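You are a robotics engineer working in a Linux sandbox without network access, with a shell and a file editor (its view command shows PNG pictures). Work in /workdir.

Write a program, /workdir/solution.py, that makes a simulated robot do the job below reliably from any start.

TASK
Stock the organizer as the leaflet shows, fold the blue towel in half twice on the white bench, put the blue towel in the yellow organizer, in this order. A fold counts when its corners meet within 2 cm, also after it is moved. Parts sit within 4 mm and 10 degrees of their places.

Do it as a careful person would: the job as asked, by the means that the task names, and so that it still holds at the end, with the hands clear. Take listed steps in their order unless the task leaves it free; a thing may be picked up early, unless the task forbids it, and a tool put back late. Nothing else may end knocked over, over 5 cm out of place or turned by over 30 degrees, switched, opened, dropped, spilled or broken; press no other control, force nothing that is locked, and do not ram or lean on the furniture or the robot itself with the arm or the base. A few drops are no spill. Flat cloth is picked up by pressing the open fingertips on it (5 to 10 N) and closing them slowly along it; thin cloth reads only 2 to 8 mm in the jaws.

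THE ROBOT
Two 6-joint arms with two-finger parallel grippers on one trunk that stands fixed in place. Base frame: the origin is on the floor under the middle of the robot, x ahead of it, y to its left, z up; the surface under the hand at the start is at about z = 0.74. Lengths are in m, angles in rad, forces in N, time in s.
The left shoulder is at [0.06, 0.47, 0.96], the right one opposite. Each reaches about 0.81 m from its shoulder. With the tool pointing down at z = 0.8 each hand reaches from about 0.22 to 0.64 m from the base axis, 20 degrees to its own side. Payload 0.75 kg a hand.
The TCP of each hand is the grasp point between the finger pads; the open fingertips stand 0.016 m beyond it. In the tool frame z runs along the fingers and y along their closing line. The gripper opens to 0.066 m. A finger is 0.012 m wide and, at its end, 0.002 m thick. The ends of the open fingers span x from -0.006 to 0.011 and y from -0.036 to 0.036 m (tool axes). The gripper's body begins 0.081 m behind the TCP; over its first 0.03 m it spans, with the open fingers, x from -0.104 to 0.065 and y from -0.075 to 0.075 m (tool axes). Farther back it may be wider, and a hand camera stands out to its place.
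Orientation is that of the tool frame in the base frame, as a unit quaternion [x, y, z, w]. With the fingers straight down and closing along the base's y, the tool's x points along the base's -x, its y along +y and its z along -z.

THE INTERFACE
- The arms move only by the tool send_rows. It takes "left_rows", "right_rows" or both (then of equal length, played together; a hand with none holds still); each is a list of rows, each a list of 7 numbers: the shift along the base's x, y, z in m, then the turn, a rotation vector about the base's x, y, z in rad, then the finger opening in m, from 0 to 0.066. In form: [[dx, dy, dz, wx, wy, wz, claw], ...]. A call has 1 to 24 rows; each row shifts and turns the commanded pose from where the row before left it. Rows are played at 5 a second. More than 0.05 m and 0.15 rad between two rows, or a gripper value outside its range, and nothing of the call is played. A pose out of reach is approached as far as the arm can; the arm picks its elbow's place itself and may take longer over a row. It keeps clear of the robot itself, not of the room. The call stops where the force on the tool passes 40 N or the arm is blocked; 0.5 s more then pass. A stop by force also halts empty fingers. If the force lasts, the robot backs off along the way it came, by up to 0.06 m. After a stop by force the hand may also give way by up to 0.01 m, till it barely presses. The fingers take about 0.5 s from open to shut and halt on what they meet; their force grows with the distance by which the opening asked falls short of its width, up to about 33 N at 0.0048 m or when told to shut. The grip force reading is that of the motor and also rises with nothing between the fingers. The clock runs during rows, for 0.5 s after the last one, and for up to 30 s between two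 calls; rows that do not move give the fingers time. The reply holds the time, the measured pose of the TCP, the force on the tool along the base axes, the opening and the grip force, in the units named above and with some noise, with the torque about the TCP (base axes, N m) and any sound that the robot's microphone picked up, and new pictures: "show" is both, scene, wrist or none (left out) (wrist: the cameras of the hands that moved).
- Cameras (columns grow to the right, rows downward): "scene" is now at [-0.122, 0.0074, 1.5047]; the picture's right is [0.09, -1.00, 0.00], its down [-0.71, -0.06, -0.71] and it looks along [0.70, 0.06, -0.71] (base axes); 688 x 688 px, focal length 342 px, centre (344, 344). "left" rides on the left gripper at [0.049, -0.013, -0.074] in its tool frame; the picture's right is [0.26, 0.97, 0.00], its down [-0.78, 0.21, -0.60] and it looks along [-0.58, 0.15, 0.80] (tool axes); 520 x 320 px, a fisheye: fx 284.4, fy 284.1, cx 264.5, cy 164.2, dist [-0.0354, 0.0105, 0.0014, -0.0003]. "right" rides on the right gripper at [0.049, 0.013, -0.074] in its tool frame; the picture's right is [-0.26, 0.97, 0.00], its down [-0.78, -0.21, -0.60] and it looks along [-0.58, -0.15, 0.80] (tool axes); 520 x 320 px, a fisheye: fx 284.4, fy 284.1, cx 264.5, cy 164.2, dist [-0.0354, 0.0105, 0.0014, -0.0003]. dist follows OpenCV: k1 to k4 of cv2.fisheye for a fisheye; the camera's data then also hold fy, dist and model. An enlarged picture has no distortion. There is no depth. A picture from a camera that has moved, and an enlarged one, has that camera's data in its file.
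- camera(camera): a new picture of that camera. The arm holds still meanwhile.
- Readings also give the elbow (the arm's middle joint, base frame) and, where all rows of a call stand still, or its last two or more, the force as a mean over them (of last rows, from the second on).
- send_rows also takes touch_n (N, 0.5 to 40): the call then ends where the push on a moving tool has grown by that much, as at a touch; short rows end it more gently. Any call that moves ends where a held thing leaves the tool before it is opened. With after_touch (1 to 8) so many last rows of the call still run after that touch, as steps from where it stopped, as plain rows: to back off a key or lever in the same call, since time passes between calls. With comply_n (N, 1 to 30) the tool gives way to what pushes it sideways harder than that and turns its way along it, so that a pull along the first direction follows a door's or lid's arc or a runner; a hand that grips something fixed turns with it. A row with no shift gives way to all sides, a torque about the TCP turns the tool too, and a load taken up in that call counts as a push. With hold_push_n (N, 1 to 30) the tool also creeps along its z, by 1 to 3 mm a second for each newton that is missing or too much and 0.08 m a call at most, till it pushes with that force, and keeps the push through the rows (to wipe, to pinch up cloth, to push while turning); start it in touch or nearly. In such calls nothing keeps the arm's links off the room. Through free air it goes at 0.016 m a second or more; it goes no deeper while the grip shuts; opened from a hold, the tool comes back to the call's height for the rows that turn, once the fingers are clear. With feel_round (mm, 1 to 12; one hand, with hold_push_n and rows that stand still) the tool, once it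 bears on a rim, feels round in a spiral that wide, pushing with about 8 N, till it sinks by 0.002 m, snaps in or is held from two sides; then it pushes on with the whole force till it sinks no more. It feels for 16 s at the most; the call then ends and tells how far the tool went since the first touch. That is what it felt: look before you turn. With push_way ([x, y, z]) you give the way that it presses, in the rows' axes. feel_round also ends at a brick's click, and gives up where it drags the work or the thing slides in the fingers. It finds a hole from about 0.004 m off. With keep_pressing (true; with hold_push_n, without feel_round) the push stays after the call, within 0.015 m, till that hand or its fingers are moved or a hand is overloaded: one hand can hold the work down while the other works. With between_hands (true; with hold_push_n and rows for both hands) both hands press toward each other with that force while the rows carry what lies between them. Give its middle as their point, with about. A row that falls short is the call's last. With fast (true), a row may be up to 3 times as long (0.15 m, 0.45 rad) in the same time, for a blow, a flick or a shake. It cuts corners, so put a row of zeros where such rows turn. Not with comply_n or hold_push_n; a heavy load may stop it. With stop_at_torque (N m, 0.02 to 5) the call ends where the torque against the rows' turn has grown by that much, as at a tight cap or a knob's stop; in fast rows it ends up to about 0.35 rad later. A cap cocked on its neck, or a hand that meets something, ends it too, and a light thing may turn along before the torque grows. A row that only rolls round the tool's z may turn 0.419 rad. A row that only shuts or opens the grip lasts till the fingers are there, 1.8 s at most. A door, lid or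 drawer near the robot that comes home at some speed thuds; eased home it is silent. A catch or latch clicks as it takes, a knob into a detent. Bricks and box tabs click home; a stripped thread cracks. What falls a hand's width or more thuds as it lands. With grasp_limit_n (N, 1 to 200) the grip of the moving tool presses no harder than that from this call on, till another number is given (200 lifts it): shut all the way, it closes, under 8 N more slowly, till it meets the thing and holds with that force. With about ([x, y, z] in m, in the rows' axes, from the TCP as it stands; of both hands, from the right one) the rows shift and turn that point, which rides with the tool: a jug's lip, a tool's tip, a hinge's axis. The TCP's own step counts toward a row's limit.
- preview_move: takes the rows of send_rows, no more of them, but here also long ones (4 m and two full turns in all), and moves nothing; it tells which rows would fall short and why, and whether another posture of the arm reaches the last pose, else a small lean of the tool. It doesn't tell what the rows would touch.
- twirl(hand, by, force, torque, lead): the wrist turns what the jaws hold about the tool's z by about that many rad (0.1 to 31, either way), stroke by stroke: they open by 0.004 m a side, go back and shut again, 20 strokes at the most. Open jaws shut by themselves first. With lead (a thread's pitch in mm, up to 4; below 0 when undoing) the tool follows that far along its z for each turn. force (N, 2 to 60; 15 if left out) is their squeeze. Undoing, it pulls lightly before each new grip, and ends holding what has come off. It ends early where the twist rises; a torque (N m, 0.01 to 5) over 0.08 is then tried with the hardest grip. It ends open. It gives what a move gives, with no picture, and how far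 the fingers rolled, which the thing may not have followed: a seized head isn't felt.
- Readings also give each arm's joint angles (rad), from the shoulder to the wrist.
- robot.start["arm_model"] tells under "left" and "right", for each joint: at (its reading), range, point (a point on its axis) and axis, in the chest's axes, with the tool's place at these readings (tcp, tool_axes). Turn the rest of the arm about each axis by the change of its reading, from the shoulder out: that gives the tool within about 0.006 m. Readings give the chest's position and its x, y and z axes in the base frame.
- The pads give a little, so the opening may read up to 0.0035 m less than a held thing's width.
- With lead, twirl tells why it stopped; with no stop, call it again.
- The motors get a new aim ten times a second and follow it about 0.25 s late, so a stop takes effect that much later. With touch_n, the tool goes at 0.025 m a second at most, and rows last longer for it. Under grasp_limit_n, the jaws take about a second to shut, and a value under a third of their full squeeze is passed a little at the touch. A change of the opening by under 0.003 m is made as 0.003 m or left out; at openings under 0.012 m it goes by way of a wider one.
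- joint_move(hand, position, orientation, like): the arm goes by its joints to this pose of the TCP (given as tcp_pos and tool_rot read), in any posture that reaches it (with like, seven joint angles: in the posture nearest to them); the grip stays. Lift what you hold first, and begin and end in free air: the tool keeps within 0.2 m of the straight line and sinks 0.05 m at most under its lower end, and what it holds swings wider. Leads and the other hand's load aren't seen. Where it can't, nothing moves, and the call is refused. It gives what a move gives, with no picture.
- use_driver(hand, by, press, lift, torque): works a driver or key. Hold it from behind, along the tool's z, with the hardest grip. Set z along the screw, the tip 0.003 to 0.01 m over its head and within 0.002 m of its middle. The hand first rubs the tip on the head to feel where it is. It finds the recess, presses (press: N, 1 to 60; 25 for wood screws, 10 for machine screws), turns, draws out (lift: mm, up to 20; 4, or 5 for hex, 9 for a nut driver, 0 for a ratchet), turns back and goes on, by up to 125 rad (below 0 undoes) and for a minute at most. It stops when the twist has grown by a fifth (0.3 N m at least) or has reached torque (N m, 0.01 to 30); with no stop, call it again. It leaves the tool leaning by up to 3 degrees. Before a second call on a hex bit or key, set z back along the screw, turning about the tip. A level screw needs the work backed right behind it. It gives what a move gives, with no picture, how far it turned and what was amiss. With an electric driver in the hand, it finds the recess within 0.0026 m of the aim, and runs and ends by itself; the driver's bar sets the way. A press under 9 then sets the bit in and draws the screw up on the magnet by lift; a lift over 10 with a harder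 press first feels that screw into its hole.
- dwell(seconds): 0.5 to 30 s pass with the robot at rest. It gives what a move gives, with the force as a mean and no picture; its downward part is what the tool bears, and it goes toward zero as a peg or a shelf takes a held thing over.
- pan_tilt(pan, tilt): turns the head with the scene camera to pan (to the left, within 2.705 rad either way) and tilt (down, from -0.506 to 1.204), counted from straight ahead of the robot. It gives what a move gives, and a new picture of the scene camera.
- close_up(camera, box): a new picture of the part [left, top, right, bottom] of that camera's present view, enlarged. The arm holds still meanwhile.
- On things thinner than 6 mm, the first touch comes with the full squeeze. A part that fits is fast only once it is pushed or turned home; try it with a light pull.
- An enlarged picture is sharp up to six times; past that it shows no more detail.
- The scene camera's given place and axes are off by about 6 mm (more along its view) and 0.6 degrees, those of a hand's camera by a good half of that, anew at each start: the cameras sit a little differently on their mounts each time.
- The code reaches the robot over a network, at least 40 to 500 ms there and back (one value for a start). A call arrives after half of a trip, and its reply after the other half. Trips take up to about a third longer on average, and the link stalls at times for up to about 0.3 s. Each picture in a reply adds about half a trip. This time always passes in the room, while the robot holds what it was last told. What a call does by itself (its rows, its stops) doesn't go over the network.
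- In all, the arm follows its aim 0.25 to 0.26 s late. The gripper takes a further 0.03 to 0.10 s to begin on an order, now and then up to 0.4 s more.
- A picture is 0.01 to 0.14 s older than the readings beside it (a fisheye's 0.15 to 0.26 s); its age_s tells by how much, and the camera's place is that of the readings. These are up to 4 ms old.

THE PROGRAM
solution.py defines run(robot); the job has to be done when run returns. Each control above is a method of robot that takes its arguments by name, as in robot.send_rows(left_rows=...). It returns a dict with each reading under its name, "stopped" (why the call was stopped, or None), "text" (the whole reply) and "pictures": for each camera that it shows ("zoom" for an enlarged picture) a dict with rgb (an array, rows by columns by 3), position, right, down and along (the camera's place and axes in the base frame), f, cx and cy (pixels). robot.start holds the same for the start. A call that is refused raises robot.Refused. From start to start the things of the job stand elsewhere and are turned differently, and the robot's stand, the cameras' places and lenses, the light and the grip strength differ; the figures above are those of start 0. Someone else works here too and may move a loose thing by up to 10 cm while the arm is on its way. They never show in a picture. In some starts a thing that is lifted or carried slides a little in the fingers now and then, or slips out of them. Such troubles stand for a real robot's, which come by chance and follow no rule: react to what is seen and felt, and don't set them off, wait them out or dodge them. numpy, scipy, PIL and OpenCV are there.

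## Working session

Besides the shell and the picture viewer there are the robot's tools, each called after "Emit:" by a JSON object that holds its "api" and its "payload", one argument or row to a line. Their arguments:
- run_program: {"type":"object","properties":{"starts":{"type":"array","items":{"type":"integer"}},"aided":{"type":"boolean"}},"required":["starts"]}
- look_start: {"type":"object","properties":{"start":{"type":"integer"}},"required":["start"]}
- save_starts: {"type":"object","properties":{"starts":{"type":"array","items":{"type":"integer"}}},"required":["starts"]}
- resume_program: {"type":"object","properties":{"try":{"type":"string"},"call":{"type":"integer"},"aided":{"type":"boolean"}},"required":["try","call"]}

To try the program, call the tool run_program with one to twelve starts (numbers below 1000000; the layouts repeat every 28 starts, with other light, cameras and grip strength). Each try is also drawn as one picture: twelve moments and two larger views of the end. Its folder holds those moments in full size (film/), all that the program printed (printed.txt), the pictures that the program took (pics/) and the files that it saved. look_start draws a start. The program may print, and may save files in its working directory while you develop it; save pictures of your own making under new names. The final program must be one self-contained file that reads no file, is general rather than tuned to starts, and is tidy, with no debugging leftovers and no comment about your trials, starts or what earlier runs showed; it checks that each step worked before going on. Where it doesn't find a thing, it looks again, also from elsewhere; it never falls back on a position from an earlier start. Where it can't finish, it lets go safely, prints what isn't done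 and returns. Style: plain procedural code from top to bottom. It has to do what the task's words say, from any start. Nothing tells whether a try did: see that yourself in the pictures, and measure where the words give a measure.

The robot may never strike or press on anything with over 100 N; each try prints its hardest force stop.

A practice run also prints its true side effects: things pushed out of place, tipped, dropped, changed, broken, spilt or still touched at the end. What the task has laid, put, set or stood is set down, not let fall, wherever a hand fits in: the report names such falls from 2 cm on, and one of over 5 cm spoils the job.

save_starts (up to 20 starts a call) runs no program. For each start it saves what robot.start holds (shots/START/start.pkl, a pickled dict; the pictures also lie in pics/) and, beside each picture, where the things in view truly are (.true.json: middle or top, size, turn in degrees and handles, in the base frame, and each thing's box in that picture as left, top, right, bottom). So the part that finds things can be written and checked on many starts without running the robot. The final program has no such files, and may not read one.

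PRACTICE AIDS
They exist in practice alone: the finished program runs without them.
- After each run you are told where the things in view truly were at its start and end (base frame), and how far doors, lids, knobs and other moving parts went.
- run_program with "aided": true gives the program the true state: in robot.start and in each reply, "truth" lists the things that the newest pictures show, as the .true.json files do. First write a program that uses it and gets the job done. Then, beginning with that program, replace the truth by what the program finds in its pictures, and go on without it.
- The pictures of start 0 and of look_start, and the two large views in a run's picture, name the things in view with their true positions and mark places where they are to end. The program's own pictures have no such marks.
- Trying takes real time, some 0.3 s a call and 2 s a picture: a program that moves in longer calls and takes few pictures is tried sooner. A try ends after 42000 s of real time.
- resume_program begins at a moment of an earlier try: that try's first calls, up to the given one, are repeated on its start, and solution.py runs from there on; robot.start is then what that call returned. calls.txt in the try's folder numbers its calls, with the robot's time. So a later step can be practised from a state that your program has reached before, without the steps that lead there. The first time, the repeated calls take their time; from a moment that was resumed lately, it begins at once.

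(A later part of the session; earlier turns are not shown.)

View /workdir/view/a.png

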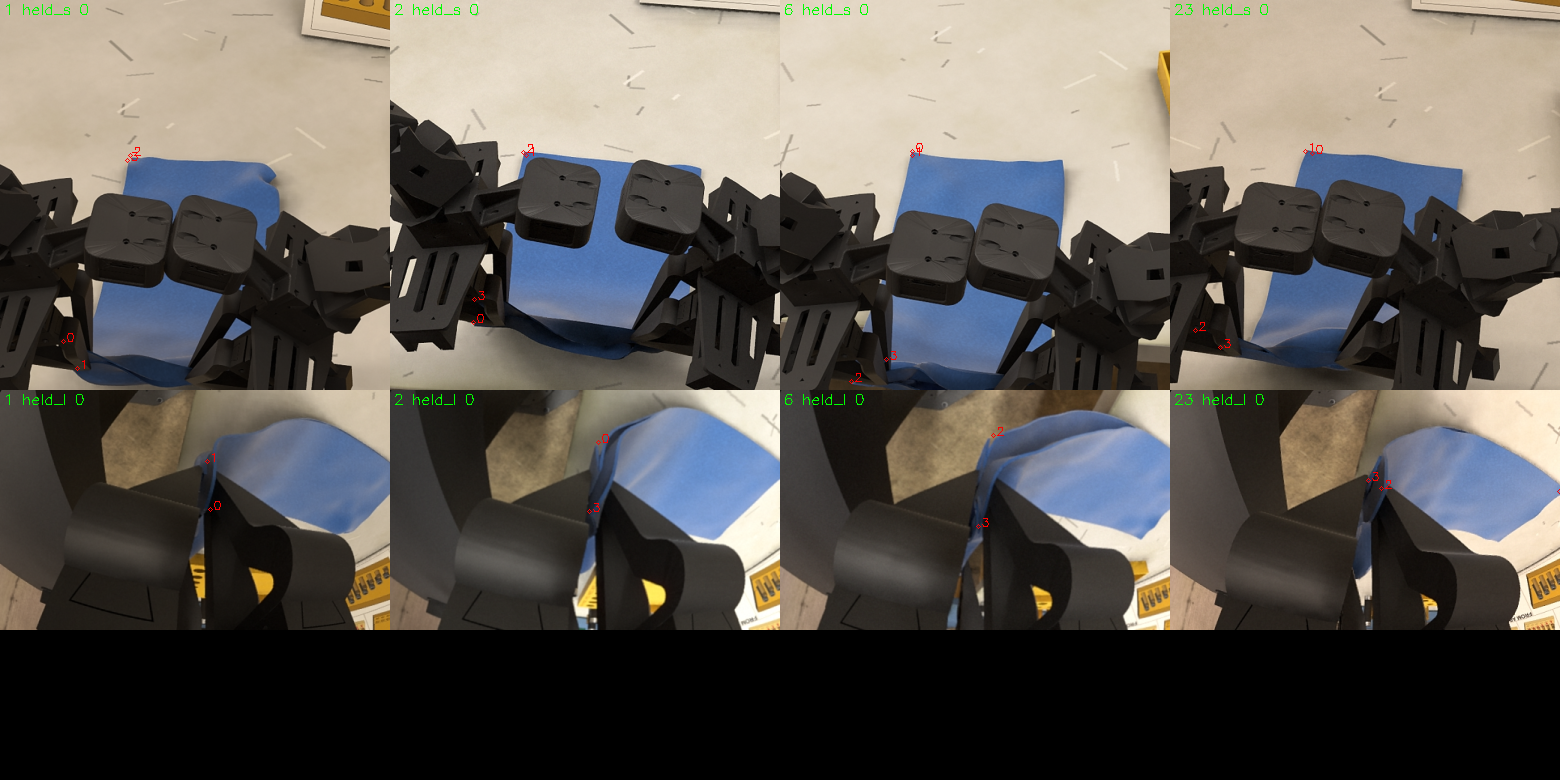

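```bash
cd /workdir; ls; ls dev; wc -l dev/p*.py
```

```text
__pycache__
cache
dev
pics
runs
shots
solution.py
start0
view
an1.py
an2.py
an3.py
an4.py
an5.py
an6.py
an7.py
an8.py
b.sh
base.py
c1.py
c2.py
c3.py
c4.py
c5.py
cal0.py
cal1.py
chain.py
chain2.py
chain3.py
cloth.py
copt.py
crop.py
cz.py
e1.py
e10.py
e11.py
e12.py
e13.py
e14.py
e15.py
e16.py
e17.py
e18.py
e19.py
e2.py
e20.py
e21.py
e22.py
e23.py
e24.py
e25.py
e27.py
e28.py
e29.py
e3.py
e30.py
e31.py
e32.py
e33.py
e34.py
e35.py
e36.py
e37.py
e38.py
e39.py
e4.py
e5.py
e6.py
e7.py
e8.py
e9.py
gr.py
jit.py
js.py
js2.py
kin0.py
kv.py
lib.py
mm.py
mock.py
mont.py
motion.py
mv.py
old
old_p5_026.py
old_p5_054.py
old_p5_073.py
old_p5_080.py
old_p6_045.py
old_p6_048.py
old_p6_052.py
old_p6_053.py
old_p6_054.py
old_p6_073.py
old_p6_080.py
p1_core.py
p2_see.py
p3_stock.py
p4_slide.py
p5_towel.py
p6_fold.py
pm.py
queue.json
s1.py
sc.py
seq.py
sheet0.py
show.py
sp.py
t1.py
t12.py
t14.py
t18.py
t22.py
t24.py
t25.py
t26.py
t27.py
t_push.py
tops.py
tv.py
two.sh
tx1.py
tx2.py
tx3.py
v1.py
v10.py
v11.py
v2.py
v3.py
v30.py
v4.py
v5.py
v6.py
v7.py
v8.py
v9.py
wv.py
x_dev.py
x_par.py
x_resume.py
x_towel.py
y_grips.py
y_hem.py
y_nip2.py
y_scoop.py
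   483 dev/p1_core.py
   372 dev/p2_see.py
   497 dev/p3_stock.py
   133 dev/p4_slide.py
   702 dev/p5_towel.py
   332 dev/p6_fold.py
     8 dev/pm.py
  2527 total
```

```bash
cd /workdir; cat dev/p6_fold.py
```

```text
# ---------------------------------------------------------------- folding the towel

INSET = 0.022                # how far from its sides the towel's end is held


def near_pair(corners):
    """The near corners of four."""
    edge = bearing(corners[3] - corners[0])
    return {hand: {'point': corners[k], 'inward': heading(edge - np.pi / 2 - SIDE[hand] * np.pi / 4)} for hand, k in (('left', 3), ('right', 0))}


def lies_as(outline, shares, leeway=1):
    """The corners of the towel and its sides' full lengths, if it lies flat with these shares of them ahead and across. Else None."""
    corners, missing, crooked = fit_sides(outline)
    log('   fit', shares, corners is not None and (mm(side_lengths(corners)), mm(missing), mm(crooked), mm(corners[0])))
    if crooked < 0.008 * leeway and missing.max() < 0.016 * leeway:
        for sides in (SIDES[::-1], SIDES):
            if np.abs(side_lengths(corners) - np.tile((sides * shares)[::-1], 2) - 0.002).max() < 0.013 * leeway:
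                return corners, sides
    return None


def side_grip(hand, point, along):
    """A hand's pinch just inside this point of the towel's side. Or None."""
    yaw = bearing(-SIDE[hand] * along)
    pose = level_tips(hand, at(point + 0.016 * heading(yaw), CLOTH + 0.001), yaw, 0, 0.95)
    return pose and {'pose': pose, 'yaw': yaw, 'lean': np.arcsin(pose[1][:2, 2] @ heading(yaw)), 'opening': 0.04, 'drift': (0, 0)}


def flat_half(outline):
    """If the towel's far half lies flat: its far corners with the middles of the sides, its length and its breadth. Else None."""
    corners = outline_corners(outline)
    for pair in ({'right': right, 'left': left} for right in corners for left in corners if left is not right):
        length, breadth = SIDES[::-1] if edge_length(pair) < 0.309 else SIDES
        beyond = (outline - pair['right']['point']) @ frame_of(pair)[1] + length / 2 + 0.02
        if abs(turn_for(pair)) > 0.5 or abs(edge_length(pair) - breadth + 0.006) > 0.022 or beyond.min() > 0.095 - length / 2:
            continue
        half = outline[beyond > 0]
        found, missing, crooked = fit_sides(np.vstack([half, half - 2 * beyond[beyond > 0, None] * frame_of(pair)[1]]))
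        log('   half', mm(edge_length(pair)), mm(missing[1:3]), mm(crooked) if crooked < 1 else '', mm(np.ptp(beyond)))
        if crooked < 0.011 and missing.max() < 0.016:
            for hand, point in (('right', found[1]), ('left', found[2])):
                aim = point - length / 2 * frame_of(pair)[1]
                side = outline[np.argmin(norm(outline - aim))]
                pair[hand] = {'point': point, 'middle': point + length / 2 * unit(side - point)}
            return pair, length, breadth
    return None


def middle_grips(pair):
    grips = {hand: side_grip(hand, pair[hand]['middle'], unit(pair['left']['middle'] - pair['right']['middle'])) for hand in ARM}
    return grips if all(grips.values()) else None


def fold_first(robot, pair, length, breadth):
    """Lifts the towel by its middle line and lays both halves down toward the robot. Tells whether it did."""
    along, ahead = frame_of(pair)
    looks = {hand: next(filter(None, (side_grip(hand, corner['middle'] + share * (corner['point'] - corner['middle']), along)
                                      for share in np.arange(0.8, -1, -0.1)))) for hand, corner in pair.items()}
    for hand, camera in hover(robot, looks).items():
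        beyond = edge_in(camera, pair[hand]['point'] - 0.05 * SIDE[hand] * along, bearing(ahead))
        pair[hand]['middle'] += (beyond or 0) * ahead
        dump(camera, 'far_' + hand[0]); log('   far edge', hand, beyond and mm(beyond), mm(pair[hand]['point'] - looks[hand]['pose'][0][:2]))
    for hand, camera in (hover(robot, middle_grips(pair)) if middle_grips(pair) else {}).items():
        beyond = edge_in(camera, pair[hand]['middle'], bearing(SIDE[hand] * along))
        pair[hand]['middle'] += (beyond or 0) * SIDE[hand] * along
        dump(camera, 'side_' + hand[0]); log('   side edge', hand, beyond and mm(beyond))
    if not middle_grips(pair) or not close_on_cloth(robot, middle_grips(pair), 8, 0.006, 3):
        return False
    (x, y), width = fold_corner() + [0.12, breadth / 2], breadth - 0.022
    log('   middle', *[mm(tips(hand) - at(pair[hand]['middle'], BENCH)) for hand in ARM], [round(float(ARM[hand]['lean']), 2) for hand in ARM])
    if not lead_edge(robot, [((tips('left')[0] + x) / 2, length / 2 - 0.04), (x, length / 2 + 0.022)], width, y):
        drop_out(robot)
        return False
    lead_edge(robot, [(x, length / 2 + 0.022)], width, y, 0.3)
    peek(robot, 'hang1', at_=np.array([x, y, 0.85]), half=0.22)
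    swing(robot, np.array([(-0.12, 0), (-0.08, -0.07), (-0.02, -0.14), (0.01, -0.16)]) * [1, length / SIDES[1]])
    peek(robot, 'landed', at_=np.array([x - 0.05, y, 0.76]), half=0.22)
    lead_edge(robot, [(x + 0.025, 0.012), (x + 0.05, 0.008)], width, y, 0.015)
    open_along(robot, np.array([1, 0]))
    leave_cloth(robot, list(ARM))
    TOWEL['middle'] = np.array([x - 0.03, y])
    return True


def open_along(robot, way):
    """Opens both hands while they go on a little way, which leaves the cloth lying."""
    send(robot, {hand: [(share * at(0.012 * way, 0.004), DOWN) for share in (0, 0.2, 0.6, 1, 1)] for hand in ARM},
         {hand: [0.012, 0.035, 0.05, 0.05] for hand in ARM})


def curling(hand, point, inward, side, bite, roll, lean=0):
    """The grip on an edge: the finger on one side rests on the towel, the other comes up to it along the bench. Or None."""
    yaw, opening = bearing(inward) - side * np.pi / 2, bite + 0.014
    pose = level_tips(hand, at(point + (bite - opening / 2) * inward, CLOTH + 0.001), yaw, lean, 0.95)
    return pose and {'pose': rolled(pose, yaw, side * roll), 'yaw': yaw, 'lean': lean, 'opening': opening, 'drift': opening / 2 * inward}


def end_grips(pair):
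    """Both hands' grips for the folded towel's end between two corners, or None."""
    along, ahead = frame_of(pair)
    leans = {'left': np.interp(edge_length(pair), [0.14, 0.17], [0.33, 0.15]), 'right': 0.72}      # which keep the hands apart
    grips = {hand: curling(hand, corner['point'] - SIDE[hand] * INSET * along, ahead, SIDE[hand], 0.036, 0.054, leans[hand])
             for hand, corner in pair.items()}
    return grips if all(grips[hand] and room_at(pair[hand]['point']) > 0.012 for hand in ARM) else None


def lead_end(robot, frame, stations, step=0.02):
    """Leads the held end through stations: the way ahead of a left corner (x, y, heading), the height and the hands' pitch."""
    width = norm(tips('left') - tips('right'))
    return lead_cloth(robot, {hand: [[*on_organizer((x, -INSET - k * width), BENCH + z, frame), frame[2] - SIDE[hand] * np.pi / 2,
                                      ARM[hand]['lean'], pitch / (1 + k)] for x, z, pitch in stations]
                              for k, hand in enumerate(ARM)}, step)


def far_end(camera, guess, width):
    """The far left corner (x, y, heading) of the half that lies, from its far edge and the sides next to it."""
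    blue = is_blue(camera['rgb'])
    bare = ~blue & (cv2.GaussianBlur(camera['rgb'], (0, 0), 1).mean(2) > 0.45 * WHITE['scene'].mean())
    shades = cv2.GaussianBlur(np.dstack([blue, bare]).astype(np.float32), (0, 0), 2)
    marks = np.array([(0, -y, 1, 0, 1) for y in np.arange(0.004, width - 0.02, 0.004)]
                     + [(-x, y, 0, side, weight * (1.5 - x / 0.06)) for x in np.arange(0.004, 0.08, 0.004)
                        for y, side, weight in ((0, 1, 1), (-width, -1, 0.4))])

    def score(poses):
        inside, outside = (sample(camera, on_organizer(marks[:, :2] + way * marks[:, 2:4], CLOTH + 0.002, poses), shades)
                           for way in (-0.0025, 0.0025))
        return (inside[..., 0] * outside[..., 1]) @ marks[:, 4]

    steps = np.meshgrid(np.arange(-0.06, 0.061, 0.004), np.arange(-0.04, 0.041, 0.004), np.arange(-0.45, 0.46, 0.05))
    poses = guess + np.stack(steps, -1).reshape(-1, 3)
    pose, best = climb(score, poses[np.argmax(score(poses))], [0.002, 0.002, 0.025])
    log('   far end', mm(pose), '%.1f' % best, nearest_true(at(pose, CLOTH)))
    return pose if best > 10 else guess.copy()


def fold_second(robot, pair, length, breadth):
    """Takes both layers by their near end and turns them over onto the far end, like a page. Tells whether it did."""
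    grips = end_grips(pair)
    for hand, camera in (hover(robot, grips) if grips else {}).items():
        seen = corner_in(camera, pair[hand])
        dump(camera, 'over_' + hand[0]); log('   over', hand, seen is not None and (mm(seen - pair[hand]['point']), nearest_true(at(seen, CLOTH))))
        pair[hand]['point'] = pair[hand]['point'] if seen is None else seen
    grips = end_grips(pair)
    if not grips or not close_on_cloth(robot, grips, 10, 0.006):
        return False
    back = length - 0.055
    guess = np.array([max(TOP['edges'][0] + length / 2 + 0.015, 0.25 + back), tips('left')[1] + INSET, -0.03])
    held = lead_end(robot, guess, [(tips('left')[0] - guess[0] - 0.015, 0.04, -0.1), (-back, 0.085, 0)])
    camera = scene_zoom(robot, on_organizer((-0.05, -0.07), CLOTH + 0.02, guess), 0.17); dump(camera, 'up_s')
    corner = far_end(camera, guess, breadth)
    tell(robot, corner, 'held', ['left'])
    if not held or not lead_end(robot, corner, [(0.01 - length / 2, 0.088, 0.1), (-0.09, 0.06, 0.25), (-0.055, 0.035, 0.3)]):
        lead_end(robot, guess, [(-back, 0.08, 0), (-back, 0.02, 0)])
        let_go(robot, list(ARM), 0.05)
        return False
    camera = hand_view(robot, 'left'); dump(camera, 'near_l')
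    seen = corner_in(camera, {'point': corner[:2], 'inward': -heading(corner[2] + np.pi / 4)})
    log('   corner', seen is not None and (mm(seen - corner[:2]), nearest_true(at(seen, CLOTH))))
    corner[:2] = corner[:2] if seen is None else seen
    for short, z in ((0.032, 0.024), (0.023, 0.016)):
        lead_end(robot, corner, [(-short, z, 0.3)], 0.013)
    tell(robot, corner, 'low2', ['left'])
    open_along(robot, heading(corner[2]))
    lead_end(robot, corner, [(-0.006, 0.016, 0), (0.024, 0.014, 0)], 0.013)
    leave_cloth(robot, list(ARM))
    TOWEL['middle'] = on_organizer((-length / 4, -breadth / 2), 0, corner)[:2]
    return True


def fold_again(robot, corners, length):
    """Turns the folded towel so that its open side faces left, and folds it from its near end. Tells whether it did."""
    axis = bearing(corners[3] + corners[2] - corners[0] - corners[1])
    for _ in range(4):
        if abs(axis) > 0.3 or end_grips(near_pair(corners)) is None:
            if not wheel(robot, corners.mean(0), axis, 0.1, fold_corner() + [length / 2, 0.09], -axis - 0.05):
                return False
        elif fold_second(robot, near_pair(corners), length, edge_length(near_pair(corners)) - 0.002):
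            return True
        found = lies_as(look_at_towel(robot), [1, 0.5], 1.3)
        snap('turned'); log('  TURNED', true_gaps(), found is not None)
        if found is None:
            break
        corners = found[0]
        axis = bearing(corners[1] + corners[2] - corners[0] - corners[3])
    return False


def open_towel(robot, outline, state):
    """Does one thing toward laying the towel flat: spreads it from two corners, pulls it in, drags it by a corner or shakes it out."""
    score, pair = best_pair(outline)
    enough = 0.28 * 0.7 ** len(state['drags']) * np.interp(area_of(outline) / SIDES.prod(), [0.55, 0.8], [1, 0.3])
    state['tries'] += 1
    if score < 0.28 and np.sum(outline[:, 0] < TOP['edges'][0] + 0.012) > 12 and state['pulls'] < 2:
        snap('pull %.2f' % score)
        state['pulls'] += 1
        if pull_in(robot, outline):
            return
    drag = plan_drag(outline, state['drags']) if score < enough else None
    if (state['folded'] and box_of(outline)[1] < 0.23) or state['tries'] > 7 + 3 * (score > 0.4) or (drag is None and score < 0.06):
        snap('shake %.2f' % score)
        shake_out(robot, outline)
        state.update(drags=[], tries=0, pulls=0, folded=False, way=1)
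    elif drag is not None:
        snap('drag %.2f' % score, [(drag['corner']['point'], drag['end'])])
        if not drag_towel(robot, drag):
            return
        state['drags'] = [(rot_z(drag['turn'])[:2, :2] @ way, 0.6 * weight) for way, weight in state['drags'] + [(-unit(drag['body']), 1.6)]]
        state['way'] = 1
    else:
        snap('pair %.2f' % score, [(pair['right']['point'], pair['left']['point'])])
        if not spread_towel(robot, pair, take_top_corner if state['folded'] or (PAR.get('pinch') and score > 0.5) else take_corner, state['way']):
            return
        state.update(drags=[], pulls=0, folded=False, way=-state['way'])
    TOWEL['missed'].clear()


def fold_towel(robot):
    """Opens the heap and folds the towel twice. Tells whether the folds came out right."""
    state = {'drags': [], 'tries': 0, 'pulls': 0, 'folded': False, 'way': 1}
    for _ in range(60):
        outline = look_at_towel(robot)
        log('LOOK', 'area %.2f' % (area_of(outline) / SIDES.prod()))
        flat = flat_half(outline)
        if flat is None or middle_grips(flat[0]) is None or state.get('failed'):
            state['failed'] = False
            open_towel(robot, outline, state)
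            continue
        snap('fold')
        if not fold_first(robot, *flat):
            state['failed'] = True
            continue
        state.update(tries=0, folded=True, way=1)
        half = lies_as(look_at_towel(robot), [0.5, 1])
        snap('F1'); log('FOLD1', true_gaps(), half is not None); corner_dumps(robot, 'F1c')
        if half is not None and fold_again(robot, half[0], flat[2]):
            quarter = lies_as(look_at_towel(robot), [0.5, 0.5])
            snap('F2'); log('FOLD2', spread4(), true_gaps(), quarter is not None); corner_dumps(robot, 'F2c')
            if quarter is not None:
                return True
    return False


# ---------------------------------------------------------------- putting the towel away

TRAY, HALF_TRAY = np.array([0.055, 0]), np.array([0.106, 0.123])


def tray_entry():
    """The heading over the tray's nearest free wall, and how far that wall is from the tray's middle."""
    walls = ((-np.pi / 2, HALF_TRAY[1]), (np.pi, HALF_TRAY[0]), (np.pi / 2, HALF_TRAY[1]))
    return min(((wrap(ORGANIZER['pose'][2] + way), half) for way, half in walls), key=lambda wall: abs(wall[0] + np.pi / 2))


def turn_to(robot, outline, front, goal, place):
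    """Shoves the folded towel to a place, with the side that faces the heading front toward the heading goal.
    Returns its outline and that side's heading."""
    for _ in range(3):
        middle, _, _, angle = box_of(outline)
        front += wrap(4 * (angle - front)) / 4
        turn = wrap(goal - front)
        if abs(turn) < 0.22 and norm(place - middle) < 0.035:
            break
        if not any(shove(robot, middle, middle + share * (place - middle), turn) for share in (1, 0.7, 0.4, 0)):
            shove(robot, middle, place, 0)
            turn = 0
        outline, front = look_at_towel(robot), front + turn
        log('  TURNED', true_gaps(), box_of(outline))
    return outline, front + wrap(4 * (box_of(outline)[3] - front)) / 4


def crease_grip(point, front, bite=0.02):
    return curling('right', point, -heading(front), 1, bite, 0.2)


def take_crease(robot, outline, front):
    """Takes the folded towel by the very edge of the crease that faces this heading. Tells whether it holds it."""
    middle, way = box_of(outline)[0], heading(front)
    point = middle + ((outline - middle) @ way)[np.abs(cross(way, outline - middle)) < 0.01].max() * way
    for bite in (0.02, 0.027):
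        grip = crease_grip(point, front, bite)
        beyond = grip and edge_in(hover(robot, {'right': grip})['right'], point, front, CLOTH + 0.005)
        log('   crease', beyond)
        point = point + (beyond or 0) * way
        grip = crease_grip(point, front, bite)
        if beyond is not None and grip and close_on_cloth(robot, {'right': grip}, 8, 0.006):
            return True
    return False


def draw_into_tray(robot, depth):
    """Draws the held towel, which is so deep, over the wall into the tray and lets go."""
    (entry, half), tray = tray_entry(), on_organizer(TRAY + [0.012, 0], 0)[:2]
    peek(robot, 'T1', ['right'])
    end = min(depth / 2 - 0.01, half - 0.045)
    stations = ((-half - 0.027, 0.8), (-0.05, 0.8), (end, 0.78), (end, FLOOR + 0.014))
    lead_cloth(robot, {'right': [[*tips('right')[:2], 0.785, ARM['right']['yaw']]]
                       + [[*(tray + along * heading(entry)), z, entry + np.pi / 2] for along, z in stations]}, 0.02)
    peek(robot, 'T3', ['right'])
    let_go(robot, ['right'], 0.036)
    TOWEL['middle'] = tray


def beyond_tray(outline):
    """How far the outline reaches over the tray's walls."""
    return (np.abs(in_organizer(outline) - TRAY) - HALF_TRAY).max()


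def put_towel_in(robot):
    """Puts the folded towel, whose last crease faces the robot, in the tray. Tells whether it lies within the walls."""
    front, outline = np.pi, look_at_towel(robot)
    for _ in range(6):
        (entry, half), tray, middle = tray_entry(), on_organizer(TRAY, 0)[:2], box_of(outline)[0]
        if beyond_tray(outline) < 0.006:
            return True
        if beyond_tray(middle[None]) < -0.03:
            shove(robot, middle, tray, 0, FLOOR + 0.002)
        else:
            if organizer_gap(outline).min() > -0.02:
                place = tray - (half + 0.125) * heading(entry)
                while crease_grip(place + 0.11 * heading(entry) + [0.02, 0.02], entry) is None and place[0] > 0.4:
                    place = place - [0.01, 0]
                outline, front = turn_to(robot, outline, front, entry, place)
                snap('staged')
            front += wrap(4 * (box_of(outline)[3] - front)) / 4
            if take_crease(robot, outline, front):
                draw_into_tray(robot, np.ptp(outline @ heading(front)))
        outline = look_at_towel(robot)
        snap('T', mid=(0.52, -0.15)); log('PUT', true_gaps(), box_of(outline), mm(beyond_tray(outline)))
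    return beyond_tray(outline) < 0.006
```

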